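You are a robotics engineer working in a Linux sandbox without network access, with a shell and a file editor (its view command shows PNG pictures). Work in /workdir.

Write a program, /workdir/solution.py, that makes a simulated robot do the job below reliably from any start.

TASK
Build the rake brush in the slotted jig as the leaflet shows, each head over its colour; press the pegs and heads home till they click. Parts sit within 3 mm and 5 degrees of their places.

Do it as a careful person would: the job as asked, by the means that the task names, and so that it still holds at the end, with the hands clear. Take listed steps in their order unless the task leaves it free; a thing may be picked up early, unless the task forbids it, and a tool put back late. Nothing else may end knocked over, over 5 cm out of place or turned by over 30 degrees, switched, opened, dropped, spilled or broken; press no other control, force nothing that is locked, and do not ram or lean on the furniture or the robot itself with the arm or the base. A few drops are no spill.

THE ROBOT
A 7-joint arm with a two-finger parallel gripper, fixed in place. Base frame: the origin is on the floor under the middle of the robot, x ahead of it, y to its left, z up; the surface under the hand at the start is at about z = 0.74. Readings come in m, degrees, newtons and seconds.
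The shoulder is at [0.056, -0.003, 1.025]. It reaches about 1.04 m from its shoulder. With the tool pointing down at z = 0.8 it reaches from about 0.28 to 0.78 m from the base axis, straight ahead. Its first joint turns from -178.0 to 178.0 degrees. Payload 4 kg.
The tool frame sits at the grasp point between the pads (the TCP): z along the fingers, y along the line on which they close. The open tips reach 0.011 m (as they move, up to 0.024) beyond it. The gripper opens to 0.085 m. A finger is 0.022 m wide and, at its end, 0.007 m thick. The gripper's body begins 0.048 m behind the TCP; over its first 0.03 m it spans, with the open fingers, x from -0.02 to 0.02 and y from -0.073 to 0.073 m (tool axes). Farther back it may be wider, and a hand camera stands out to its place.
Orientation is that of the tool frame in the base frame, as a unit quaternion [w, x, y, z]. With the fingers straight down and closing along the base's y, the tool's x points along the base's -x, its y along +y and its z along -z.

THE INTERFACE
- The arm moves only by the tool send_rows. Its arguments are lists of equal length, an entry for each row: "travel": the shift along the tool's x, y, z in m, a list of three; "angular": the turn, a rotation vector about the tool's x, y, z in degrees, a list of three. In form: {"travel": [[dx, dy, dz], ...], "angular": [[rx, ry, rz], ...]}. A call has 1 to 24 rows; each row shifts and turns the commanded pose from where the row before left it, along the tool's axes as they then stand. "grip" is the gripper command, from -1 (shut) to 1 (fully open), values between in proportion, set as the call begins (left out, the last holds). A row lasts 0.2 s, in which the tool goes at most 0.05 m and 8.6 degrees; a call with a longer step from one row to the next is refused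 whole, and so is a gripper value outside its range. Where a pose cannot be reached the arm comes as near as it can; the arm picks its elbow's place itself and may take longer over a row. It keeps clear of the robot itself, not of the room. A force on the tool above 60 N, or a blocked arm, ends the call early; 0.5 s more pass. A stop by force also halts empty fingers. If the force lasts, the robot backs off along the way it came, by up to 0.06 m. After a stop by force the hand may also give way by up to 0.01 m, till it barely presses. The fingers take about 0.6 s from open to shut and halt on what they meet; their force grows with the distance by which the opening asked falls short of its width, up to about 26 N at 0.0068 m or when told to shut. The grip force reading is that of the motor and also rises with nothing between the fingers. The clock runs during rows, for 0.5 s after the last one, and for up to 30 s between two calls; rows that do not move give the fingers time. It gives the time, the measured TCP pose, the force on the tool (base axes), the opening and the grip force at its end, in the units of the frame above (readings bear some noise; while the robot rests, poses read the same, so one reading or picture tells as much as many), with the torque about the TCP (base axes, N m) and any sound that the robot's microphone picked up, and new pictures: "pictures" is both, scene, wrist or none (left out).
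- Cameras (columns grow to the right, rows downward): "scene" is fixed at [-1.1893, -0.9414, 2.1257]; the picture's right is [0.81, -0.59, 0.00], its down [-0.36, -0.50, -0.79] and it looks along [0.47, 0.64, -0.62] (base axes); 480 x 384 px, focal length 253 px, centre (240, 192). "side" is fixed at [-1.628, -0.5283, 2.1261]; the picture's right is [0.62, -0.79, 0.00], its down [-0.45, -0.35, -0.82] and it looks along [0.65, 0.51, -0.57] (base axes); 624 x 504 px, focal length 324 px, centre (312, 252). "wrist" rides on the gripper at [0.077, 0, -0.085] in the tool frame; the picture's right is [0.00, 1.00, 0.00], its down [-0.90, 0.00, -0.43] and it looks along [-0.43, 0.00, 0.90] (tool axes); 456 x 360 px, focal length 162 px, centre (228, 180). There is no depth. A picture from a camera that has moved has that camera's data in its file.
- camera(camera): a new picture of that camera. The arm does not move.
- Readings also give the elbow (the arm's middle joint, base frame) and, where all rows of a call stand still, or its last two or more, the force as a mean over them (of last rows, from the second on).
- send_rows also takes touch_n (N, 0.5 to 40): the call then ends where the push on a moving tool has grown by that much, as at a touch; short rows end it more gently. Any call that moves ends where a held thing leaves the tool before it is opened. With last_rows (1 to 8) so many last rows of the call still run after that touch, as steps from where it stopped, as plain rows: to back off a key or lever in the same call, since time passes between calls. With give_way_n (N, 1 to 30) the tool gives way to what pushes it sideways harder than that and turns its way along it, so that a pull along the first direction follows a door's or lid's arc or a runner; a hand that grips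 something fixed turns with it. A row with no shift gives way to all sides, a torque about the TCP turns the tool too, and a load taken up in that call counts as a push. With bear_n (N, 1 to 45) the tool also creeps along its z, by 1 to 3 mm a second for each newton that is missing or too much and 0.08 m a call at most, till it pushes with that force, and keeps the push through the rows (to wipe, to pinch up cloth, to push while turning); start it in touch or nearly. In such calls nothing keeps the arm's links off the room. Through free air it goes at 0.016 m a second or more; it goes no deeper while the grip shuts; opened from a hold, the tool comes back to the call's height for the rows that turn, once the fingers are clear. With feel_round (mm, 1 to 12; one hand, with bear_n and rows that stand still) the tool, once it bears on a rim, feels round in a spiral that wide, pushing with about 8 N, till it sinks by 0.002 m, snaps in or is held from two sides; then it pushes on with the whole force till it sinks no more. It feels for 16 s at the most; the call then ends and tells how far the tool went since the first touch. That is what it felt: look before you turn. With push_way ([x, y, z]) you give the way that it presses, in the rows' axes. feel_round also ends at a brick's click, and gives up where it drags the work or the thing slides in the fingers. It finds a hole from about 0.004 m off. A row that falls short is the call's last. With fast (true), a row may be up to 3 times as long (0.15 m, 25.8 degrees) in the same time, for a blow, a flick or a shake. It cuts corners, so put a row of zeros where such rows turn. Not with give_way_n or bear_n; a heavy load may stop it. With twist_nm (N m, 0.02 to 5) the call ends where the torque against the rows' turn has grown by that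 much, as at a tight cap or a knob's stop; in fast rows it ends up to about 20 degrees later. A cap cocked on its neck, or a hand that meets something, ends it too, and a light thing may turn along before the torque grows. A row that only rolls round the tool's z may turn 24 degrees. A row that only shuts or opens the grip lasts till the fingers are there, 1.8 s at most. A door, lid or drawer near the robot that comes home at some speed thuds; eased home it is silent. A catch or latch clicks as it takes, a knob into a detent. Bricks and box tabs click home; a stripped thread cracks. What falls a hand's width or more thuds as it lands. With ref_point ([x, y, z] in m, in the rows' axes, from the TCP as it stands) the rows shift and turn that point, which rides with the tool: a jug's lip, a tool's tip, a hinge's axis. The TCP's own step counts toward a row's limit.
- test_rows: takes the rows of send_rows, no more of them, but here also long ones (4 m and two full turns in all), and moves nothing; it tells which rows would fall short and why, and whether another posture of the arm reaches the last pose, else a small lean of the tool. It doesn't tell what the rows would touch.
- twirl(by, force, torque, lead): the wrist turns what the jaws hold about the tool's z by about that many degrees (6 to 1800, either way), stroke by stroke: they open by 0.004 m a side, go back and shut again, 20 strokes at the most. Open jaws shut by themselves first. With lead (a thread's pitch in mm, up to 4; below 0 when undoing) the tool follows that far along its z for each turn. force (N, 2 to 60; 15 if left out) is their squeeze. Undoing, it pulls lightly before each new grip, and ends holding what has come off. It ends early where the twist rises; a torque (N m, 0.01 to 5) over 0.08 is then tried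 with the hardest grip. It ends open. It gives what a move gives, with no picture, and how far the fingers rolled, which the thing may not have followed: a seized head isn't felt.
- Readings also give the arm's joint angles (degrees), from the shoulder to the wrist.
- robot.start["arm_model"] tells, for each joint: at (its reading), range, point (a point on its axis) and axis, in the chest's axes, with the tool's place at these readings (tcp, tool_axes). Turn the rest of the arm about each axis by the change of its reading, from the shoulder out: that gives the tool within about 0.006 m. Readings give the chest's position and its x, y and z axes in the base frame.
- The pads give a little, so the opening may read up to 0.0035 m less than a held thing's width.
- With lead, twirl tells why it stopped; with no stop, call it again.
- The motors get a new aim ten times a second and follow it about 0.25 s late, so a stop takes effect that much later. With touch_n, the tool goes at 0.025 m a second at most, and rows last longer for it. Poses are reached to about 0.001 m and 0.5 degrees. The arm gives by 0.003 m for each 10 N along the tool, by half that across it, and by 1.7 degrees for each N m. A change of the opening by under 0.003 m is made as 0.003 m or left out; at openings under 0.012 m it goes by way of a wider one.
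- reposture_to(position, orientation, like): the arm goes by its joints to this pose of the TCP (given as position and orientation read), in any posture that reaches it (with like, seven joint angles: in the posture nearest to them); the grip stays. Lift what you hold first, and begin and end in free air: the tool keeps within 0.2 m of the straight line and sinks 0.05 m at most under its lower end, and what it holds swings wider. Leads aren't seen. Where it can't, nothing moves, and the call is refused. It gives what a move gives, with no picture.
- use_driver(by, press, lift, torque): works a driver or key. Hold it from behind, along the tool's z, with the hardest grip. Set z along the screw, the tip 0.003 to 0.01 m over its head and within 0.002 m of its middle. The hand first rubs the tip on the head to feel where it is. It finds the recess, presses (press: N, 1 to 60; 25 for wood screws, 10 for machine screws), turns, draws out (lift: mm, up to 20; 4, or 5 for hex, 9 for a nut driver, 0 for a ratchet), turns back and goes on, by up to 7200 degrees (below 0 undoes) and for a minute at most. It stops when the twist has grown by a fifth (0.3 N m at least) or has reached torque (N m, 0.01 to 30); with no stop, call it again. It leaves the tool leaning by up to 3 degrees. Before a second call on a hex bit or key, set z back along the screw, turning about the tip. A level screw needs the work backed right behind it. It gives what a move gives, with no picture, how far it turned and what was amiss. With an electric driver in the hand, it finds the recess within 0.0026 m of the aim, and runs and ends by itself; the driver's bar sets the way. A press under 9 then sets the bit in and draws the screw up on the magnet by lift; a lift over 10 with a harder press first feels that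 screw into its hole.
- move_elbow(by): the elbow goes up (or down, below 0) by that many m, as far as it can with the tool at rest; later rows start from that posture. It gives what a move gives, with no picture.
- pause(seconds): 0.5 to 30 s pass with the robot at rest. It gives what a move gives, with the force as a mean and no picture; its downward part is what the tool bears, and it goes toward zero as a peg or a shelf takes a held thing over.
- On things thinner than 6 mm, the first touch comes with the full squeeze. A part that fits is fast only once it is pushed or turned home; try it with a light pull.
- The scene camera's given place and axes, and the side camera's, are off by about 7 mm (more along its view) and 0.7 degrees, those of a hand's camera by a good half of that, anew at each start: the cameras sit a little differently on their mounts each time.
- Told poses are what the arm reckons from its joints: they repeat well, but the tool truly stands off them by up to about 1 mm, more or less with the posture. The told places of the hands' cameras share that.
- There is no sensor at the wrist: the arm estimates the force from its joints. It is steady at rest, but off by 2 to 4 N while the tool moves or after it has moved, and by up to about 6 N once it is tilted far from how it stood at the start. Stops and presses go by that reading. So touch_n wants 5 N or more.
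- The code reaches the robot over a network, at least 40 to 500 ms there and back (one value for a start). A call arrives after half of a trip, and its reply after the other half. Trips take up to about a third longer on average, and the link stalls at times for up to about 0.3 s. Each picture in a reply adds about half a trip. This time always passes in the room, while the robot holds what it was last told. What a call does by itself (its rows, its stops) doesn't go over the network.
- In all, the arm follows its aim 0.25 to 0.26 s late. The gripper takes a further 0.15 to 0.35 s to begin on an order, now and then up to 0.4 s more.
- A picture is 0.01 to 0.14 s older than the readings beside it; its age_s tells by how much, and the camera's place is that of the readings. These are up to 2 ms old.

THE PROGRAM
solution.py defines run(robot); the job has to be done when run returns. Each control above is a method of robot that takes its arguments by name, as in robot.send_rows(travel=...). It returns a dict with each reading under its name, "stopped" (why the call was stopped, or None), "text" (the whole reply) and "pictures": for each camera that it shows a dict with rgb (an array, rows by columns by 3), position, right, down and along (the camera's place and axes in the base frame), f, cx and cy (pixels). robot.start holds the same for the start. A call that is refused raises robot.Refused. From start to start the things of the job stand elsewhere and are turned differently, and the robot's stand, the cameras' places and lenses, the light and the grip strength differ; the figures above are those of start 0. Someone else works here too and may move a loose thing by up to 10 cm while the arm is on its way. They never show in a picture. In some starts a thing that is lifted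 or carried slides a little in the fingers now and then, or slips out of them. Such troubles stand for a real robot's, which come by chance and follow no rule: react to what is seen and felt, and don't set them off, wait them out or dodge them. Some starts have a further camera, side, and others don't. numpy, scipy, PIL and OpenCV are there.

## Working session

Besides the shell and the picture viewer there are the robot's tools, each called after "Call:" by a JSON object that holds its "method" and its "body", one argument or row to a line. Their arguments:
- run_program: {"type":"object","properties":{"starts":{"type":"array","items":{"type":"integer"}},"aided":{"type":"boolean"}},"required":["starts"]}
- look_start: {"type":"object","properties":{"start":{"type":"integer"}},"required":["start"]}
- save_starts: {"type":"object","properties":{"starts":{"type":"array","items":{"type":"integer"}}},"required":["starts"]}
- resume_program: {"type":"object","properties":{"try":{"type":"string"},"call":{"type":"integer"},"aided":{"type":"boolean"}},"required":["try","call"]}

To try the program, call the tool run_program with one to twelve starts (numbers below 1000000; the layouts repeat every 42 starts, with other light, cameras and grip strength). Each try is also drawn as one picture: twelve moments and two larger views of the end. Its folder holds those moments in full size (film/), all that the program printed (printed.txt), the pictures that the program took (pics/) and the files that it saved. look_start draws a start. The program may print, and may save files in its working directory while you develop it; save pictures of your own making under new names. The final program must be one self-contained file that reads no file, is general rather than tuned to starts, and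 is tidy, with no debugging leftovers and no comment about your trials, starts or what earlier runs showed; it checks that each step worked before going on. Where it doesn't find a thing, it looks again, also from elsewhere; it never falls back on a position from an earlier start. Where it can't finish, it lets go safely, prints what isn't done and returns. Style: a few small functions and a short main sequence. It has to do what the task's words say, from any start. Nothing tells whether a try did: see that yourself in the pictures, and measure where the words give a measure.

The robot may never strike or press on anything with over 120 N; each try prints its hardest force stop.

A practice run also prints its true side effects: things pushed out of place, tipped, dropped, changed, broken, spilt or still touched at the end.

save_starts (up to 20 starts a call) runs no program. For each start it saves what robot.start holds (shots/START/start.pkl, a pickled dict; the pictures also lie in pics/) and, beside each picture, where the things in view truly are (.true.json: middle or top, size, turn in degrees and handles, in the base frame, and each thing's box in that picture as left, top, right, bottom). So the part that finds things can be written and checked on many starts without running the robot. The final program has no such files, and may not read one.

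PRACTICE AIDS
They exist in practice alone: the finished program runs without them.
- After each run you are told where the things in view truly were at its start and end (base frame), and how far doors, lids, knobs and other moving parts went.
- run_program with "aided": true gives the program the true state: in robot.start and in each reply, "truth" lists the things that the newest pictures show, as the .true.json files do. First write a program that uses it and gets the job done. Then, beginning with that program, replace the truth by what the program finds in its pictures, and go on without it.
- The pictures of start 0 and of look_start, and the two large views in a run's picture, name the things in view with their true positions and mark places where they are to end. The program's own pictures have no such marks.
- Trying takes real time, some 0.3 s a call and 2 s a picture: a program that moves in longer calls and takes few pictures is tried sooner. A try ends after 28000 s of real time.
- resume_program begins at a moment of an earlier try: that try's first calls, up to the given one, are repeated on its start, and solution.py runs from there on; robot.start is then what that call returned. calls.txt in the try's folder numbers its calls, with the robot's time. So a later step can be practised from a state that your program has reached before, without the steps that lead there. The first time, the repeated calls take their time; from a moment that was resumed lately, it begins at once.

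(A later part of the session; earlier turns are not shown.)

Call:
{"method": "run_program", "body": {
  "starts": [127,1232,1097,929,507,421,1013,135]
}}

```text
start 127: the program ran to its end; ended at 1066 s after 579 calls; force stops 0; side effects: none; picture: runs/045_start127/film.png
truly, at the start (base frame, m): brush stock middle [0.534, 0.065, 0.751], turned -92.0 degrees; brush yoke middle [0.534, -0.35, 0.745], turned 161.0 degrees; short cane middle [0.737, 0.172, 0.778], turned -90.0 degrees; short cane middle [0.737, 0.131, 0.778], turned -90.0 degrees; short cane middle [0.737, 0.09, 0.778], turned -90.0 degrees; flax brush head middle [0.515, -0.112, 0.749], turned -143.0 degrees; pine brush head middle [0.559, -0.265, 0.749], turned 1.0 degrees; rush brush head middle [0.757, -0.335, 0.749], turned 129.0 degrees; heather brush head middle [0.565, -0.081, 0.749], turned 147.0 degrees; hemp brush head middle [0.652, -0.323, 0.749], turned -80.0 degrees; twine bridle middle [0.56, 0.285, 0.749], turned -90.0 degrees; brass collar middle [0.56, 0.36, 0.751], turned -90.0 degrees; new tuft middle [0.66, 0.33, 0.777], turned -90.0 degrees; clamp ring middle [0.56, 0.44, 0.744], turned -90.0 degrees; paintbrush handle middle [0.65, 0.51, 0.799], turned -90.0 degrees
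truly, at the end (base frame, m): brush stock middle [0.67, -0.1, 0.802], turned -90.0 degrees; brush yoke middle [0.67, -0.1, 0.868], turned -90.0 degrees; short cane middle [0.671, -0.056, 0.875], turned -179.0 degrees; short cane middle [0.67, -0.078, 0.875], turned -180.0 degrees; short cane middle [0.671, -0.1, 0.875], turned -90.0 degrees; short cane middle [0.671, -0.122, 0.875], turned -91.0 degrees; short cane middle [0.671, -0.144, 0.875], turned -89.0 degrees; flax brush head middle [0.67, -0.056, 0.928], turned 91.0 degrees; pine brush head middle [0.67, -0.078, 0.928], turned 89.0 degrees; rush brush head middle [0.671, -0.1, 0.928], turned 19.0 degrees; heather brush head middle [0.67, -0.122, 0.928], turned 102.0 degrees; hemp brush head middle [0.67, -0.145, 0.928], turned -179.0 degrees; locking peg middle [0.67, -0.034, 0.866], turned 119.0 degrees; locking peg middle [0.67, -0.166, 0.866], turned -87.0 degrees; rake brush leaflet middle [0.889, -0.175, 0.873], turned -87.0 degrees
The brush is built.
calls 579 t 1065 mounted 14 clicks 7 parked SHOVE heat rush cpu 134

start 1232: the program ran to its end; ended at 1023 s after 584 calls; force stops 0; side effects: none; picture: runs/045_start1232/film.png
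truly, at the start (base frame, m): brush stock middle [0.511, 0.07, 0.751], turned -90.0 degrees; brush yoke middle [0.538, -0.301, 0.745], turned -179.0 degrees; short cane middle [0.687, 0.172, 0.778], turned -90.0 degrees; short cane middle [0.687, 0.131, 0.778], turned -90.0 degrees; short cane middle [0.687, 0.09, 0.778], turned -90.0 degrees; short cane middle [0.687, 0.049, 0.778], turned -90.0 degrees; short cane middle [0.687, 0.008, 0.778], turned -90.0 degrees; flax brush head middle [0.432, -0.217, 0.749], turned -8.0 degrees; pine brush head middle [0.706, -0.312, 0.749], turned 76.0 degrees; rush brush head middle [0.621, -0.17, 0.749], turned 85.0 degrees; heather brush head middle [0.593, 0.032, 0.749], turned 149.0 degrees; hemp brush head middle [0.452, -0.333, 0.754], turned -163.0 degrees; locking peg middle [0.572, 0.227, 0.746], turned 110.0 degrees; locking peg middle [0.676, 0.274, 0.746], turned -154.0 degrees; madder ink bottle middle [0.51, -0.49, 0.775], turned -95.0 degrees; walnut ink bottle middle [0.61, -0.505, 0.775], turned -86.0 degrees
truly, at the end (base frame, m): brush stock middle [0.62, -0.1, 0.802], turned -90.0 degrees; brush yoke middle [0.62, -0.1, 0.868], turned -90.0 degrees; short cane middle [0.621, -0.056, 0.875], turned -89.0 degrees; short cane middle [0.62, -0.078, 0.875], turned -90.0 degrees; short cane middle [0.62, -0.1, 0.875], turned -90.0 degrees; short cane middle [0.62, -0.122, 0.875], turned -90.0 degrees; short cane middle [0.62, -0.144, 0.875], turned -91.0 degrees; flax brush head middle [0.621, -0.056, 0.928], turned 92.0 degrees; pine brush head middle [0.62, -0.078, 0.928], turned 78.0 degrees; rush brush head middle [0.62, -0.1, 0.928], turned 75.0 degrees; heather brush head middle [0.62, -0.122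, 0.928], turned 75.0 degrees; hemp brush head middle [0.62, -0.144, 0.928], turned 36.0 degrees; locking peg middle [0.62, -0.034, 0.866], turned 88.0 degrees; locking peg middle [0.62, -0.166, 0.866], turned -153.0 degrees; rake brush leaflet middle [0.843, -0.148, 0.873], turned -88.0 degrees
The brush is built.
calls 584 t 1023 mounted 14 clicks 7 parked rush hemp [yoke 11 [-0.0, 1.0]] peg pine cpu 107

start 1097: the program ran to its end; ended at 2423 s after 1049 calls; force stops 0; side effects: rake heather on the floor; picture: runs/045_start1097/film.png
truly, at the start (base frame, m): brush stock middle [0.533, 0.059, 0.751], turned -73.0 degrees; brush yoke middle [0.506, -0.195, 0.745], turned -55.0 degrees; short cane middle [0.687, 0.172, 0.778], turned -90.0 degrees; short cane middle [0.687, 0.131, 0.778], turned -90.0 degrees; short cane middle [0.687, 0.09, 0.778], turned -90.0 degrees; short cane middle [0.687, 0.049, 0.778], turned -90.0 degrees; short cane middle [0.687, 0.008, 0.778], turned -90.0 degrees; flax brush head middle [0.468, -0.141, 0.759], turned 116.0 degrees; pine brush head middle [0.682, -0.171, 0.749], turned 17.0 degrees; rush brush head middle [0.507, -0.143, 0.755], turned 81.0 degrees; heather brush head middle [0.465, -0.204, 0.749], turned 111.0 degrees; hemp brush head middle [0.454, -0.24, 0.749], turned 116.0 degrees; locking peg middle [0.43, 0.058, 0.746], turned -117.0 degrees; locking peg middle [0.522, -0.077, 0.746], turned 162.0 degrees; rake brush leaflet middle [0.825, -0.017, 0.873], turned -94.0 degrees; twine bridle middle [0.51, 0.285, 0.749], turned -90.0 degrees
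truly, at the end (base frame, m): brush stock middle [0.62, -0.099, 0.802], turned -90.0 degrees; brush yoke middle [0.62, -0.1, 0.868], turned -90.0 degrees; short cane middle [0.62, -0.056, 0.875], turned -90.0 degrees; short cane middle [0.621, -0.078, 0.875], turned -89.0 degrees; short cane middle [0.621, -0.099, 0.875], turned -80.0 degrees; short cane middle [0.621, -0.121, 0.875], turned -101.0 degrees; short cane middle [0.62, -0.144, 0.875], turned 179.0 degrees; flax brush head middle [0.52, 0.022, 0.749], turned 44.0 degrees; pine brush head middle [0.502, -0.339, 0.749], turned 0.0 degrees; rush brush head middle [0.501, 0.171, 0.749], turned -97.0 degrees; heather brush head middle [0.232, -0.128, 0.009], turned -43.0 degrees; hemp brush head middle [0.62, -0.143, 0.928], turned 91.0 degrees; locking peg middle [0.62, -0.165, 0.867], turned -122.0 degrees; locking peg middle [0.62, -0.033, 0.866], turned 73.0 degrees; rake brush leaflet middle [0.825, -0.017, 0.873], turned -94.0 degrees
Trying again: the arm was stopped: the held thing left the tool; the commanded pose is now the measured one.
Trying again: the arm was stopped: the held thing left the tool; the commanded pose is now the measured one.
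Trying again: the heather head isn't in its place.
Trying again: the heather head isn't in its place.
Trying again: the heather head isn't in its place.
Trying again: the heather head isn't in its place.
Not in place: heather head, rush head, pine head, flax head.
calls 1049 t 2423 mounted 10 clicks 3 parked peg pine flax rush cpu 595

start 929: the program ran to its end; ended at 986 s after 581 calls; force stops 0; side effects: none; picture: runs/045_start929/film.png
truly, at the start (base frame, m): brush stock middle [0.533, 0.059, 0.751], turned -73.0 degrees; brush yoke middle [0.506, -0.195, 0.745], turned -55.0 degrees; short cane middle [0.687, 0.172, 0.778], turned -90.0 degrees; short cane middle [0.687, 0.09, 0.778], turned -90.0 degrees; short cane middle [0.687, 0.049, 0.778], turned -90.0 degrees; short cane middle [0.687, 0.008, 0.778], turned -90.0 degrees; flax brush head middle [0.468, -0.141, 0.759], turned 116.0 degrees; pine brush head middle [0.682, -0.171, 0.749], turned 17.0 degrees; rush brush head middle [0.507, -0.143, 0.755], turned 81.0 degrees; heather brush head middle [0.465, -0.204, 0.749], turned 111.0 degrees; hemp brush head middle [0.454, -0.24, 0.749], turned 116.0 degrees; locking peg middle [0.43, 0.058, 0.746], turned -117.0 degrees; locking peg middle [0.522, -0.077, 0.746], turned 162.0 degrees; rake brush leaflet middle [0.825, -0.017, 0.873], turned -94.0 degrees; twine bridle middle [0.51, 0.285, 0.749], turned -90.0 degrees; new tuft middle [0.61, 0.33, 0.777], turned -90.0 degrees
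truly, at the end (base frame, m): brush stock middle [0.62, -0.1, 0.802], turned -90.0 degrees; brush yoke middle [0.62, -0.1, 0.868], turned -90.0 degrees; short cane middle [0.62, -0.056, 0.875], turned -90.0 degrees; short cane middle [0.621, -0.078, 0.875], turned -90.0 degrees; short cane middle [0.62, -0.1, 0.875], turned -90.0 degrees; short cane middle [0.621, -0.122, 0.875], turned -91.0 degrees; short cane middle [0.62, -0.144, 0.875], turned -90.0 degrees; flax brush head middle [0.62, -0.056, 0.928], turned 60.0 degrees; pine brush head middle [0.62, -0.078, 0.928], turned 125.0 degrees; rush brush head middle [0.62, -0.1, 0.928], turned 169.0 degrees; heather brush head middle [0.62, -0.122, 0.928], turned 89.0 degrees; hemp brush head middle [0.62, -0.144, 0.928], turned 91.0 degrees; locking peg middle [0.62, -0.034, 0.866], turned 90.0 degrees; locking peg middle [0.62, -0.166, 0.866], turned -85.0 degrees; rake brush leaflet middle [0.825, -0.017, 0.873], turned -94.0 degrees
The brush is built.
calls 580 t 986 mounted 14 clicks 7 parked peg pine flax rush cpu 117

start 507: the program ran to its end; ended at 1154 s after 557 calls; force stops 0; side effects: none; picture: runs/045_start507/film.png
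truly, at the start (base frame, m): brush stock middle [0.511, 0.07, 0.751], turned -90.0 degrees; brush yoke middle [0.462, -0.328, 0.745], turned -54.0 degrees; short cane middle [0.687, 0.172, 0.778], turned -90.0 degrees; short cane middle [0.687, 0.131, 0.778], turned -90.0 degrees; short cane middle [0.687, 0.09, 0.778], turned -90.0 degrees; short cane middle [0.687, 0.049, 0.778], turned -90.0 degrees; short cane middle [0.687, 0.008, 0.778], turned -90.0 degrees; flax brush head middle [0.457, -0.267, 0.755], turned -36.0 degrees; pine brush head middle [0.566, -0.301, 0.749], turned 159.0 degrees; rush brush head middle [0.505, -0.087, 0.749], turned -141.0 degrees; heather brush head middle [0.521, -0.178, 0.749], turned 7.0 degrees; hemp brush head middle [0.596, -0.022, 0.749], turned -103.0 degrees; locking peg middle [0.716, -0.242, 0.746], turned -137.0 degrees; locking peg middle [0.573, -0.245, 0.746], turned 169.0 degrees; rake brush leaflet middle [0.844, -0.1, 0.873], turned -90.0 degrees; twine bridle middle [0.51, 0.285, 0.749], turned -90.0 degrees
truly, at the end (base frame, m): brush stock middle [0.62, -0.1, 0.802], turned -90.0 degrees; brush yoke middle [0.62, -0.1, 0.868], turned -90.0 degrees; short cane middle [0.62, -0.056, 0.875], turned -92.0 degrees; short cane middle [0.621, -0.078, 0.875], turned -91.0 degrees; short cane middle [0.621, -0.1, 0.875], turned -92.0 degrees; short cane middle [0.62, -0.122, 0.875], turned -91.0 degrees; short cane middle [0.621, -0.144, 0.875], turned -178.0 degrees; flax brush head middle [0.62, -0.056, 0.928], turned 81.0 degrees; pine brush head middle [0.62, -0.078, 0.928], turned 92.0 degrees; rush brush head middle [0.62, -0.1, 0.928], turned 89.0 degrees; heather brush head middle [0.62, -0.122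, 0.928], turned 88.0 degrees; hemp brush head middle [0.62, -0.144, 0.928], turned 138.0 degrees; locking peg middle [0.62, -0.166, 0.866], turned -88.0 degrees; locking peg middle [0.62, -0.034, 0.866], turned 92.0 degrees; rake brush leaflet middle [0.844, -0.1, 0.873], turned -90.0 degrees
The brush is built.
calls 557 t 1154 mounted 14 clicks 7 parked peg hemp flax cpu 101

start 421: the program ran to its end; ended at 1925 s after 791 calls; force stops 0; side effects: none; picture: runs/045_start421/film.png
truly, at the start (base frame, m): brush stock middle [0.534, 0.065, 0.751], turned -92.0 degrees; brush yoke middle [0.534, -0.35, 0.745], turned 161.0 degrees; short cane middle [0.737, 0.172, 0.778], turned -90.0 degrees; short cane middle [0.737, 0.131, 0.778], turned -90.0 degrees; short cane middle [0.737, 0.09, 0.778], turned -90.0 degrees; flax brush head middle [0.515, -0.112, 0.749], turned -143.0 degrees; pine brush head middle [0.559, -0.265, 0.749], turned 1.0 degrees; rush brush head middle [0.757, -0.335, 0.749], turned 129.0 degrees; heather brush head middle [0.565, -0.081, 0.749], turned 147.0 degrees; hemp brush head middle [0.652, -0.323, 0.749], turned -80.0 degrees; twine bridle middle [0.56, 0.285, 0.749], turned -90.0 degrees; brass collar middle [0.56, 0.36, 0.751], turned -90.0 degrees; new tuft middle [0.66, 0.33, 0.777], turned -90.0 degrees; paintbrush handle middle [0.65, 0.51, 0.799], turned -90.0 degrees
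truly, at the end (base frame, m): brush stock middle [0.67, -0.1, 0.802], turned -90.0 degrees; brush yoke middle [0.671, -0.1, 0.868], turned -90.0 degrees; short cane middle [0.67, -0.056, 0.875], turned -180.0 degrees; short cane middle [0.67, -0.078, 0.875], turned -180.0 degrees; short cane middle [0.671, -0.1, 0.875], turned -90.0 degrees; short cane middle [0.671, -0.122, 0.875], turned -90.0 degrees; short cane middle [0.671, -0.144, 0.875], turned -90.0 degrees; flax brush head middle [0.515, -0.112, 0.749], turned -143.0 degrees; pine brush head middle [0.559, -0.265, 0.749], turned 1.0 degrees; rush brush head middle [0.757, -0.335, 0.749], turned 129.0 degrees; heather brush head middle [0.516, 0.17, 0.749], turned 179.0 degrees; hemp brush head middle [0.652, -0.323, 0.749], turned -80.0 degrees; locking peg middle [0.67, -0.02, 0.865], turned -55.0 degrees; locking peg middle [0.67, -0.166, 0.867], turned -45.0 degrees; rake brush leaflet middle [0.889, -0.175, 0.873], turned -87.0 degrees
Trying again: the arm was stopped: the held thing left the tool; the commanded pose is now the measured one.
Trying again: the peg isn't in its place.
Trying again: the fingers missed the peg.
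Trying again: the fingers missed the peg.
Not in place: peg, hemp head, heather head, rush head, pine head, flax head.
calls 791 t 1925 mounted 8 clicks 1 parked peg heat SHOVE SHOVE SHOVE SHOVE SHOVE SHOVE peg [peg 23 [0.0, -1.0]] SHOVE SHOVE cpu 781

start 1013: the program ran to its end; ended at 1240 s after 634 calls; force stops 0; side effects: none; picture: runs/045_start1013/film.png
truly, at the start (base frame, m): brush stock middle [0.533, 0.059, 0.751], turned -73.0 degrees; brush yoke middle [0.506, -0.195, 0.745], turned -55.0 degrees; short cane middle [0.687, 0.172, 0.778], turned -90.0 degrees; short cane middle [0.687, 0.131, 0.778], turned -90.0 degrees; short cane middle [0.687, 0.09, 0.778], turned -90.0 degrees; short cane middle [0.687, 0.049, 0.778], turned -90.0 degrees; flax brush head middle [0.468, -0.141, 0.759], turned 116.0 degrees; pine brush head middle [0.682, -0.171, 0.749], turned 17.0 degrees; rush brush head middle [0.507, -0.143, 0.755], turned 81.0 degrees; heather brush head middle [0.465, -0.204, 0.749], turned 111.0 degrees; hemp brush head middle [0.454, -0.24, 0.749], turned 116.0 degrees; locking peg middle [0.43, 0.058, 0.746], turned -117.0 degrees; locking peg middle [0.522, -0.077, 0.746], turned 162.0 degrees; madder ink bottle middle [0.51, -0.49, 0.775], turned -95.0 degrees; woad ink bottle middle [0.51, -0.565, 0.775], turned -84.0 degrees; walnut ink bottle middle [0.61, -0.505, 0.775], turned -86.0 degrees
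truly, at the end (base frame, m): brush stock middle [0.62, -0.1, 0.802], turned -90.0 degrees; brush yoke middle [0.621, -0.101, 0.868], turned -90.0 degrees; short cane middle [0.62, -0.056, 0.875], turned -90.0 degrees; short cane middle [0.621, -0.078, 0.875], turned 79.0 degrees; short cane middle [0.621, -0.1, 0.875], turned -92.0 degrees; short cane middle [0.62, -0.122, 0.875], turned -92.0 degrees; short cane middle [0.621, -0.144, 0.875], turned 179.0 degrees; flax brush head middle [0.62, -0.056, 0.928], turned 77.0 degrees; pine brush head middle [0.62, -0.078, 0.928], turned 129.0 degrees; rush brush head middle [0.62, -0.1, 0.928], turned 105.0 degrees; heather brush head middle [0.62, -0.122, 0.928], turned 90.0 degrees; hemp brush head middle [0.62, -0.144, 0.928], turned 91.0 degrees; locking peg middle [0.62, -0.034, 0.866], turned 63.0 degrees; locking peg middle [0.62, -0.166, 0.866], turned -90.0 degrees; rake brush leaflet middle [0.825, -0.017, 0.873], turned -94.0 degrees
Trying again: the arm was stopped: the held thing left the tool; the commanded pose is now the measured one.
The brush is built.
calls 634 t 1240 mounted 14 clicks 7 parked peg pine cane flax rush cpu 168

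start 135: the program ran to its end; ended at 2863 s after 1208 calls; force stops 0; side effects: rake stock on the floor; rake yoke on the floor; rake cane1 on the floor; rake cane2 on the floor; rake cane3 on the floor; rake cane4 on the floor; picture: runs/045_start135/film.png
truly, at the start (base frame, m): brush stock middle [0.542, -0.005, 0.751], turned -84.0 degrees; brush yoke middle [0.803, -0.409, 0.745], turned -142.0 degrees; short cane middle [0.737, 0.172, 0.778], turned -90.0 degrees; short cane middle [0.737, 0.131, 0.778], turned -90.0 degrees; short cane middle [0.737, 0.09, 0.778], turned -90.0 degrees; short cane middle [0.737, 0.049, 0.778], turned -90.0 degrees; short cane middle [0.737, 0.008, 0.778], turned -90.0 degrees; flax brush head middle [0.703, -0.403, 0.757], turned -24.0 degrees; pine brush head middle [0.519, -0.332, 0.749], turned -49.0 degrees; rush brush head middle [0.581, -0.331, 0.749], turned 118.0 degrees; heather brush head middle [0.639, -0.336, 0.749], turned 77.0 degrees; hemp brush head middle [0.589, -0.262, 0.749], turned -110.0 degrees; locking peg middle [0.75, -0.079, 0.746], turned -131.0 degrees; twine bridle middle [0.56, 0.285, 0.749], turned -90.0 degrees; brass collar middle [0.56, 0.36, 0.751], turned -90.0 degrees; new tuft middle [0.66, 0.33, 0.777], turned -90.0 degrees
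truly, at the end (base frame, m): brush stock middle [0.115, -0.698, 0.011], turned -95.0 degrees; brush yoke middle [0.049, -0.692, 0.011], turned -95.0 degrees; flax brush head middle [0.551, -0.038, 0.749], turned -92.0 degrees; pine brush head middle [0.508, -0.342, 0.749], turned -138.0 degrees; rush brush head middle [0.607, -0.324, 0.774], turned 4.0 degrees; heather brush head middle [-0.013, -0.71, 0.01], turned 87.0 degrees; hemp brush head middle [-0.015, -0.729, 0.01], turned 84.0 degrees; rake brush leaflet middle [0.894, -0.1, 0.873], turned -90.0 degrees
Trying again: the rush head didn't go in.
Trying again: the rush head isn't in its place.
Trying again: the rush head isn't in its place.
Trying again: the rush head isn't in its place.
Trying again: the rush head isn't in its place.
Not in place: rush head, pine head, flax head.
calls 1208 t 2862 mounted 11 clicks 4 parked peg peg flax SHOVE SHOVE SHOVE SHOVE cpu 788
```

```bash
cd /workdir; awk '/== mount rush head/{f=1} f' runs/045_start135/log.txt | grep -v 'find .* head' | grep -v 'fit .* head' | cut -c1-190 | head -90
```

```text
== mount rush head
   #627 t1424 repo  [-74.1, -70.9, 260.0] w85.2 [-1.3, -0.2, -1.0]  
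   #628 t1428 repo  [-148.3, -175.2, 259.9] w85.2 [-1.9, -1.6, -0.9]  
   #629 t1430 repo  [-148.0, -174.6, 79.8] w85.2 [-1.7, -1.6, -0.5]  
   #630 t1431 send  [-148.0, -175.0, 79.5] w85.2 [-1.8, -0.2, -0.8]  
   #631 t1436 repo  [-133.1, -181.5, 94.4] w85.2 [-0.8, 0.4, -1.3]  
   #632 t1437 send  [-133.0, -181.1, 94.1] w85.2 [-0.8, 0.4, -1.3]  
  located rush head [-90.0, -231.0, 9.0] no truth 5.0s
  pick cost 3.7 w18/35 [-97.0, -217.0, 29.0] z [-0.18  0.34 -0.92] goal [0.0, 0.0, 153.0] put z [-0.   -0.92 -0.38]
   #633 t1440 send {'grip': -0.18} [-133.0, -181.1, 94.2] w35.2 [-0.8, 0.3, -1.4]  
   #634 t1442 repo  [-97.1, -216.6, 63.7] w35.2 [-1.2, 1.5, -1.3]  
   #635 t1444 send {'touch_n': 7} [-97.9, -216.4, 28.2] w35.2 [-0.8, 1.2, -0.7]  
   #636 t1446 send {'grip': -1.0} [-97.8, -216.6, 28.7] w18.0 [-1.1, -1.4, -1.7]  
   #637 t1447 send  [-97.1, -216.4, 64.2] w18.0 [-2.1, 0.0, -0.9]  
   #638 t1450 repo  [-66.4, -239.0, 315.8] w18.0 [-2.9, -0.2, -2.3]  
   #639 t1453 repo  [-34.2, -117.0, 238.5] w18.0 [-2.0, -0.5, -1.6]  
   #640 t1456 repo  [0.4, 19.6, 304.0] w18.0 [-1.9, -1.8, 2.5]  
   #641 t1457 repo  [0.3, 19.1, 205.8] w18.0 [-2.0, -2.2, 1.2]  
   #642 t1459 send {'touch_n': 7} [0.1, 19.6, 191.3] w18.0 [-1.6, -1.9, 1.8]  
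   #643 t1460 send  [0.0, 19.6, 188.5] w18.0 [-2.9, -4.5, 4.1]  
   #644 t1460 send  [0.1, 19.7, 185.5] w18.0 [-2.2, -2.8, 1.3]  
   #645 t1462 send  [0.1, 19.6, 182.4] w18.0 [-1.4, -3.3, 2.0]  
   #646 t1463 send {'touch_n': 7} [0.5, 19.0, 178.7] w18.0 [-2.7, -1.3, -0.3] stopped in row 4: TOUCH; the commanded pose now lies on the row's line, as far along as th 
  enter True calls 5 off [0.5, -0.3, 8.0]
!! mount the rush head didn't go in
   #647 t1465 send  [0.4, 18.9, 240.0] w18.0 [-2.5, -1.2, 0.1]  
   #648 t1467 repo  [0.4, 19.9, 303.7] w18.0 [-2.4, -2.9, -0.1]  
   #649 t1470 repo  [-35.9, -119.1, 238.3] w18.0 [-0.6, -0.2, -1.4]  
   #650 t1473 repo  [-66.0, -239.9, 314.1] w18.0 [-2.2, -0.7, -4.1]  
   #651 t1475 repo  [-96.1, -218.9, 71.9] w18.0 [-1.4, -2.4, 7.8]  
   #652 t1476 send {'touch_n': 7} [-96.3, -217.5, 68.4] w18.0 [0.1, 0.8, -0.7] stopped in row 1: TOUCH; the commanded pose now lies on the row's line, as far along as th 
   #653 t1477 send  [-96.3, -217.3, 69.1] w18.0 [0.0, 1.0, -0.7]  
   #654 t1478 send {'grip': -0.36} [-96.3, -217.4, 69.2] w26.8 [-0.1, 0.9, -0.6]  
   #655 t1480 send  [-89.7, -230.7, 105.2] w26.8 [-3.1, -0.8, -2.9]  
   #656 t1481 send  [-89.9, -230.6, 139.9] w26.8 [-0.8, 0.1, -2.1]  {'out of reach, approached as far as the arm can': 'row 2 (row 2: joint 6 at its end (1 is at the shoulder); short by 0.00
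   #657 t1483 send {'grip': 1.0} [-90.2, -230.5, 139.5] w85.2 [-0.9, 0.1, -2.3]  
   #658 t1486 repo  [-84.9, -234.3, 169.3] w85.2 [-1.1, 1.5, -0.5]  
   #659 t1490 repo  [-113.7, -63.2, 169.8] w85.2 [-0.8, -0.6, 0.6]  
   #660 t1492 repo  [-138.3, 103.9, 169.2] w85.2 [-0.2, -1.4, -0.7]  
   #661 t1494 repo  [-162.3, 269.9, 169.8] w85.2 [-2.8, -1.3, -1.5]  
   #662 t1495 repo  [-162.0, 270.1, 159.4] w85.2 [-2.7, 1.1, 0.5]  
   #663 t1496 send  [-161.9, 270.1, 159.7] w85.2 [-2.7, 1.0, 0.6]  
   #664 t1501 repo  [-162.2, 89.9, 159.5] w85.2 [-4.8, -2.6, -0.7]  
   #665 t1502 send  [-162.1, 90.1, 159.4] w85.2 [-4.8, -2.6, -0.8]  
   #666 t1507 repo  [-162.7, -90.2, 159.2] w85.2 [-1.7, -0.3, 0.3]  
   #667 t1508 send  [-162.7, -89.7, 159.2] w85.2 [-1.6, -0.3, 0.3]  
   #668 t1512 repo  [-162.3, -270.7, 158.9] w85.2 [-2.6, -1.1, -2.5]  {'heard': 'thud, thud'}
   #669 t1513 send  [-162.2, -270.2, 159.0] w85.2 [-2.5, -1.0, -2.3]  {'heard': 'thud, thud, thud'}
   #670 t1518 repo  [7.5, -269.4, 159.1] w85.2 [-3.9, -1.1, -0.0]  
   #671 t1519 send  [7.2, -269.7, 159.5] w85.2 [-3.1, -0.8, -0.3]  
   #672 t1524 repo  [-0.1, -128.6, 227.1] w85.2 [-2.4, 0.8, -0.9]  
   #673 t1524 send  [-0.1, -128.4, 227.3] w85.2 [-2.3, 0.9, -0.8]  
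   #674 t1528 repo  [0.9, -128.1, 255.0] w85.2 [-3.5, -0.1, -1.4]  
   #675 t1532 repo  [-9.4, 90.0, 254.5] w85.2 [-3.1, -0.5, -0.7]  
   #676 t1533 repo  [-9.4, 89.8, 224.5] w85.2 [-1.2, -0.4, -1.7]  
   #677 t1534 send  [-9.5, 89.8, 224.7] w85.2 [-1.2, -0.5, -1.6]  
   #678 t1538 repo  [7.4, 270.2, 159.1] w85.2 [-2.6, 0.5, -0.3]  
   #679 t1539 send  [7.3, 269.9, 159.4] w85.2 [-2.5, 0.3, -0.2]  
leaflet [126.0, 0.0, 0.0]
== mount rush head
   #680 t1552 repo  [-162.5, 270.4, 159.6] w85.2 [0.1, -1.0, -1.4]  
   #681 t1553 send  [-162.2, 270.4, 159.3] w85.2 [0.1, -0.9, -1.3]  
   #682 t1558 repo  [-162.3, 90.2, 158.9] w85.2 [-1.8, -0.1, -0.7]  
   #683 t1559 send  [-162.3, 90.3, 159.0] w85.2 [-1.8, -0.1, -0.5]  
   #684 t1564 repo  [-162.8, -90.8, 159.4] w85.2 [-2.5, 0.6, -1.6]  
   #685 t1565 send  [-162.8, -90.3, 159.6] w85.2 [-2.6, 0.7, -1.6]  
   #686 t1569 repo  [-162.9, -270.2, 158.8] w85.2 [-1.3, 0.0, 0.1]  
   #687 t1570 send  [-162.8, -269.9, 159.1] w85.2 [-1.5, 0.1, 0.3]  
   #688 t1576 repo  [7.7, -269.6, 158.9] w85.2 [-0.9, 0.2, -0.8]  
   #689 t1577 send  [7.6, -269.8, 159.4] w85.2 [-2.1, -0.1, -1.2]  
   #690 t1581 repo  [-0.1, -128.4, 227.2] w85.2 [-2.4, -0.4, -0.8]  
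   #691 t1582 send  [-0.1, -128.5, 227.1] w85.2 [-1.0, -0.7, -0.8]  
   #692 t1586 repo  [-0.6, -128.6, 254.6] w85.2 [-1.3, -0.4, -1.7]  
   #693 t1590 repo  [-9.8, 90.5, 254.4] w85.2 [-2.9, -1.1, -0.3]  
   #694 t1591 repo  [-9.4, 89.9, 224.5] w85.2 [-2.7, 0.7, -1.0]  
   #695 t1592 send  [-9.4, 90.0, 224.5] w85.2 [-2.7, 0.8, -1.0]  
   #696 t1596 repo  [7.4, 270.6, 159.1] w85.2 [-0.8, 0.1, -1.3]  
   #697 t1597 send  [7.3, 270.2, 159.4] w85.2 [-0.7, 0.1, -1.3]  
   #698 t1604 repo  [-288.4, 319.2, 103.8] w85.2 [-2.5, -0.9, -1.4]  
   #699 t1606 send  [-288.0, 318.7, 103.5] w85.2 [-2.5, -1.5, -1.0]  
   #700 t1610 repo  [-255.3, 343.9, 101.1] w85.2 [-1.0, 0.4, 1.0]  
   #701 t1613 repo  [-222.2, 369.0, 98.9] w85.2 [-2.8, -1.5, -0.7]  
   #702 t1614 send  [-222.2, 369.1, 99.1] w85.2 [-2.8, -1.4, -0.6]  
   #703 t1620 repo  [-221.9, 369.0, 129.7] w85.2 [-3.4, -0.3, -2.9]  
   #704 t1623 repo  [-185.8, 319.1, 128.8] w85.2 [-2.9, -1.2, -0.4]  
   #705 t1626 repo  [-149.3, 270.2, 128.9] w85.2 [-1.8, -2.6, -0.5]  
   #706 t1627 repo  [-150.1, 269.9, 110.2] w85.2 [-1.1, 0.6, -0.0]  
   #707 t1628 send  [-149.6, 269.8, 110.8] w85.2 [-1.3, 0.9, 0.3]  
   #708 t1632 repo  [-148.8, 89.5, 111.2] w85.2 [-2.1, -0.7, -0.3]  
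   #709 t1633 send  [-149.3, 89.9, 111.1] w85.2 [-4.0, -0.3, 0.8]  
```

View /workdir/runs/045_start135/film.png

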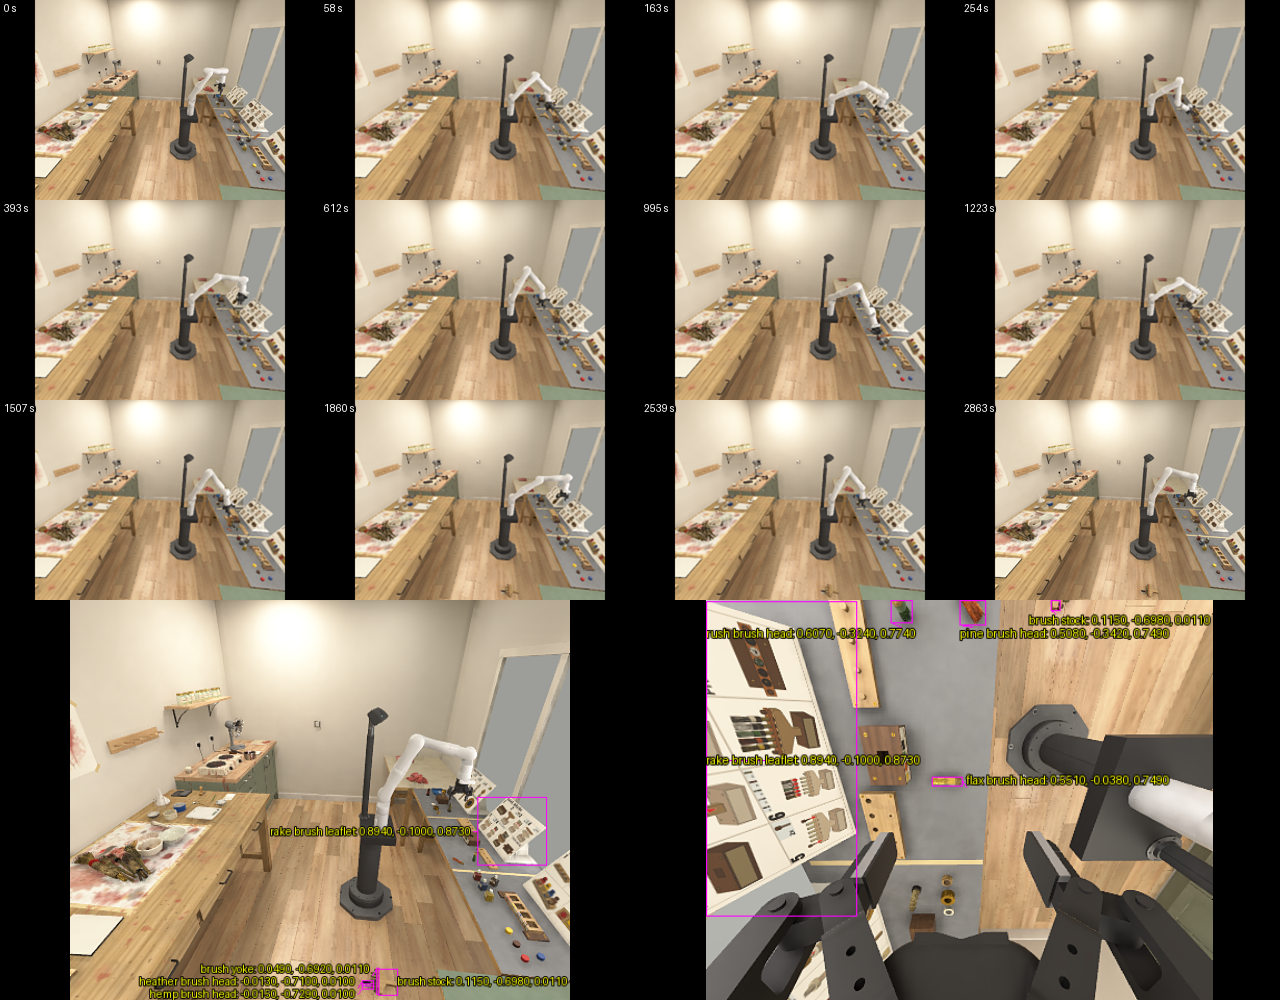

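```bash
cd /workdir; grep -v '^   #' runs/045_start421/log.txt | grep -v 'find .* head' | grep -v '    fit ' | grep -v leaflet | grep -v 'find [sy]' | cut -c1-150 | awk '/== mount cane/{c++} !(c>0 && c<5)' | head -100; grep -n "touch_n': 12" -B1 runs/045_start421/log.txt | cut -c1-130 | grep -v '^--'
```

```text
guess 0.86 [ 0.   -0.02 -0.   -0.01 -0.01 -0.   -0.  ] [668.9, -98.4, 740.0] yaw 0.08 [0.0, 1.9, -6.3] 0.1s
guess 0.13 [ 0.    0.01 -0.    0.   -0.    0.   -0.  ] [629.9, 347.1, 740.0] yaw 9.01 [0.3, -2.2, 3.2] 0.1s
guess 0.21 [ 0.01 -0.03 -0.01 -0.03 -0.01 -0.01  0.01] [665.6, 46.6, 740.0] yaw -1.52 [-0.5, 2.0, -6.3] 0.1s
guess 0.22 [-0.01 -0.06  0.01 -0.05 -0.02 -0.03 -0.01] [1031.2, 158.6, 740.0] yaw -16.29 [1.2, 2.9, -6.6] 0.1s
calib 0.86 [ 0.   -0.07  0.05  0.06 -0.01  0.   -0.02] [669.5, -99.7, 740.0] yaw 0.06 [-0.1, 2.0, -6.4] 0.3s
label ['hemp head', 'heather head', 'rush head', 'pine head', 'flax head']
  find peg 0.7 [2.0, -75.0, 7.0] 1.1s
  find peg 0.7 [-16.0, 174.0, 7.0] 1.1s
  located peg [1.0, -74.0, 7.0] no truth 2.7s
== make room for peg
  plan_parking True 3.7s
  pick cost 4.5 w41/58 [5.0, -77.0, 26.0] z [ 0.    0.13 -0.99] goal [-120.0, -70.0, 7.0] put z [ 0.13 -0.   -0.99]
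  located heather head [-105.0, 19.0, 9.0] no truth 2.8s
== make room for heather head
  plan_parking True 1.4s
  pick cost 1.1 w18/29 [-98.0, 14.0, 26.0] z [-0.  0. -1.] goal [-150.0, 304.0, 10.0] put z [-0.  0. -1.]
== mount stock
  located stock [-136.0, 165.0, 11.0] no truth 2.3s
  pick cost 3.7 w26/52 [-135.0, 165.0, 28.0] z [-0.5   0.02 -0.87] goal [0.0, 0.0, 26.0] put z [ 0.87 -0.   -0.5 ]
  enter True calls 7 off [0.7, -0.3, -0.6]
  press stock
== mount cane
  pick cost 0.9 w12/29 [61.0, 274.0, 68.0] z [ 0.25 -0.07 -0.97] goal [0.0, 44.0, 102.0] put z [-0.07 -0.25 -0.97]
  enter True calls 7 off [-0.0, 0.3, 0.1]
== mount yoke
  located yoke [-136.0, -250.0, 5.0] no truth 3.2s
  pick cost 0.8 w22/39 [-138.0, -250.0, 27.0] z [ 0.12 -0.04 -0.99] goal [0.0, 0.0, 123.0] put z [ 0.    0.13 -0.99]
  enter True calls 9 off [0.3, -0.3, 0.2]
== mount peg
  located peg [-128.0, -88.0, 6.0] no truth 3.9s
  pick cost 3.1 w13/30 [-135.0, -114.0, 27.0] z [ 0.18  0.68 -0.71] goal [0.0, -66.0, 113.0] put z [ 0.35  0.61 -0.71]
  enter True calls 6 off [0.5, -0.4, 2.8]
  press peg
== mount peg
  located peg [-16.0, 174.0, 7.0] no truth 3.6s
  pick cost 3.1 w13/30 [-41.0, 164.0, 27.0] z [ 0.65  0.27 -0.71] goal [0.0, 66.0, 113.0] put z [ 0.35 -0.61 -0.71]
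!! mount the arm was stopped: the held thing left the tool; the commanded pose is now the measured one
  find peg 0.59 [-17.0, 76.0, 6.0] 1.7s
== mount peg
  located peg [-18.0, 77.0, 6.0] no truth 3.7s
== make room for peg
  plan_parking False 13.0s
  find peg 0.65 [-20.0, 78.0, 7.0] 1.4s
== mount peg
  located peg [-21.0, 78.0, 7.0] no truth 3.7s
== make room for peg
  plan_parking False 19.6s
  find peg 0.62 [-20.0, 77.0, 7.0] 1.6s
== mount peg
  located peg [-21.0, 77.0, 7.0] no truth 4.2s
== make room for peg
  plan_parking False 22.4s
  find peg 0.63 [-20.0, 78.0, 6.0] 1.6s
== mount peg
  located peg [-21.0, 77.0, 7.0] no truth 3.6s
== make room for peg
  plan_parking False 18.5s
  find peg 0.63 [-20.0, 77.0, 6.0] 1.1s
== mount peg
  located peg [-21.0, 77.0, 7.0] no truth 3.3s
== make room for peg
  plan_parking False 20.3s
  find peg 0.62 [-20.0, 78.0, 7.0] 1.5s
== mount peg
  located peg [-21.0, 77.0, 7.0] no truth 3.4s
== make room for peg
  plan_parking False 15.2s
  find peg 0.71 [-49.0, 83.0, 6.0] 2.2s
== mount peg
  located peg [-49.0, 83.0, 6.0] no truth 5.1s
== make room for peg
  plan_parking True 1.3s
  pick cost 1.6 w13/30 [-49.0, 79.0, 28.0] z [ 0.06 -0.26 -0.96] goal [-120.0, 110.0, 7.0] put z [-0.   -0.13 -0.99]
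== mount peg
  located peg [-119.0, 91.0, 6.0] no truth 4.7s
  pick cost 2.6 w13/30 [-119.0, 64.0, 27.0] z [-0.01  0.71 -0.71] goal [0.0, 66.0, 113.0] put z [-0.   -0.71 -0.71]
  enter True calls 23 off [0.4, -0.7, 2.0]
  press peg
!! press_home the peg isn't in its place
  find peg 0.2 [-24.0, -12.0, 52.0] 1.9s
== mount peg
  find peg 0.45 [-23.0, -16.0, 52.0] 1.6s
  located peg [-23.0, -16.0, 52.0] no truth 5.7s
== make room for peg
  plan_parking False 24.4s
  find peg 0.26 [-25.0, -13.0, 52.0] 2.5s
== mount peg
  located peg [-23.0, -16.0, 52.0] no truth 4.6s
== make room for peg
  plan_parking False 17.1s
  find peg 0.23 [-26.0, -13.0, 52.0] 3.1s
== mount peg
  located peg [-23.0, -15.0, 53.0] no truth 4.9s
== make room for peg
  plan_parking True 21.7s
  pick cost 4.9 w41/58 [-31.0, -14.0, 72.0] z [ 0.26 -0.02 -0.97] goal [-120.0, -111.0, 7.0] put z [ 0.  0. -1.]
!! pick the fingers missed the peg
  find peg 0.28 [36.0, -3.0, 11.0] 1.5s
== mount peg
  find peg 0.63 [-22.0, -13.0, 53.0] 0.4s
468-   #378 t671 send {'touch_n': 7} [0.8, 81.4, 30.3] w0.0 [0.3, 0.5, 1.4]  
469:   #379 t676 send {'touch_n': 12} [-104.2, 136.2, 32.0] w0.0 [0.7, 0.8, 0.4]  
519-   #411 t792 send {'touch_n': 7} [0.3, 82.6, 31.1] w0.0 [-0.5, 0.9, 1.7]  
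520:   #412 t797 send {'touch_n': 12} [-105.1, 141.9, 30.5] w0.0 [0.6, 1.0, 1.0]  
571-   #445 t916 send {'touch_n': 7} [2.1, 83.0, 29.8] w0.0 [-0.3, 2.1, 1.2]  
572:   #446 t921 send {'touch_n': 12} [-99.1, 149.6, 30.0] w0.0 [1.0, 0.2, 0.9]  
623-   #479 t1037 send {'touch_n': 7} [0.1, 83.7, 29.9] w0.0 [-0.4, 1.3, 1.7]  
624:   #480 t1042 send {'touch_n': 12} [-103.9, 140.7, 30.4] w0.0 [0.3, -1.4, 1.1]  
677-   #515 t1163 send {'touch_n': 7} [0.6, 84.2, 28.6] w0.0 [0.8, 1.1, 2.5]  
678:   #516 t1169 send {'touch_n': 12} [-101.6, 145.4, 29.2] w0.0 [0.4, 0.5, 1.1]  
730-   #550 t1289 send {'touch_n': 7} [0.6, 78.7, 29.9] w0.0 [0.4, 1.3, 2.1]  
731:   #551 t1294 send {'touch_n': 12} [-104.0, 146.1, 30.4] w0.0 [1.4, -0.1, 2.5]  
920-   #690 t1593 send {'touch_n': 7} [-33.4, 21.3, 74.0] w0.0 [-0.5, 0.6, 3.3]  
921:   #691 t1598 send {'touch_n': 12} [-48.1, -98.1, 75.7] w0.0 [1.1, 0.1, 3.2]  
973-   #723 t1718 send {'touch_n': 7} [-34.0, 18.0, 74.2] w0.0 [1.1, -0.1, 4.4]  
974:   #724 t1724 send {'touch_n': 12} [-54.5, -100.9, 73.6] w0.0 [1.0, -0.2, 2.5]  
```

```bash
cd /workdir; awk '/== mount heather head/{f=1} f' runs/045_start1097/log.txt | grep -v 'find .* head' | grep -v 'fit .* head' | cut -c1-200 | grep -n -B14 -A3 'left the tool' | head -60
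```

```text
3-   #491 t928 repo  [-157.5, -83.4, 182.2] w85.2 [2.0, 0.1, 1.2]  
4-   #492 t931 repo  [-264.9, -176.9, 62.7] w85.2 [1.1, 1.6, 2.4]  
5-   #493 t933 repo  [-214.8, -176.6, 62.7] w85.2 [0.6, 1.2, 1.6]  
6-   #494 t934 send  [-215.1, -176.6, 62.8] w85.2 [0.4, 1.2, 1.6]  
7-   #495 t939 repo  [-170.5, -162.2, 99.2] w85.2 [0.5, 0.4, 0.3]  
8-   #496 t940 send  [-170.7, -162.3, 98.9] w85.2 [0.6, 0.3, 0.6]  
9-  located heather head [-156.0, -104.0, 9.0] no truth 4.9s
10-  pick cost 2.1 w18/35 [-155.0, -109.0, 29.0] z [-0.14  0.36 -0.92] goal [0.0, -22.0, 153.0] put z [-0.   -0.92 -0.38]
11-   #497 t943 send {'grip': -0.18} [-170.6, -162.3, 99.0] w35.1 [0.6, 0.3, 0.3]  
12-   #498 t945 repo  [-162.6, -135.1, 81.2] w35.1 [1.4, 1.0, 1.5]  
13-   #499 t947 repo  [-154.8, -108.6, 63.4] w35.1 [1.1, 1.6, 0.1]  
14-   #500 t949 send {'touch_n': 7} [-154.4, -108.6, 28.8] w35.1 [1.3, 0.7, 1.3]  
15-   #501 t951 send {'grip': -1.0} [-154.4, -108.6, 28.7] w18.0 [1.3, 0.6, 1.4]  
16-   #502 t952 send  [-154.7, -108.7, 63.7] w18.0 [0.4, 0.8, -0.6]  
17:   #503 t954 repo  [-146.1, -114.0, 217.3] w0.0 [0.7, 1.1, 3.3] the held thing left the tool; the commanded pose is now the measured one {'heard': 'thud'}
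18:!! mount the arm was stopped: the held thing left the tool; the commanded pose is now the measured one
19-   #504 t956 send  [-146.9, -113.6, 243.5] w0.0 [0.0, 1.9, -0.4]  {'heard': 'thud'}
20-   #505 t957 send {'grip': 1.0} [-147.0, -113.8, 243.1] w85.2 [0.1, 1.6, -0.5]  
21-   #506 t962 repo  [-150.6, -17.6, 222.4] w85.2 [1.1, -0.0, 1.0]  
```

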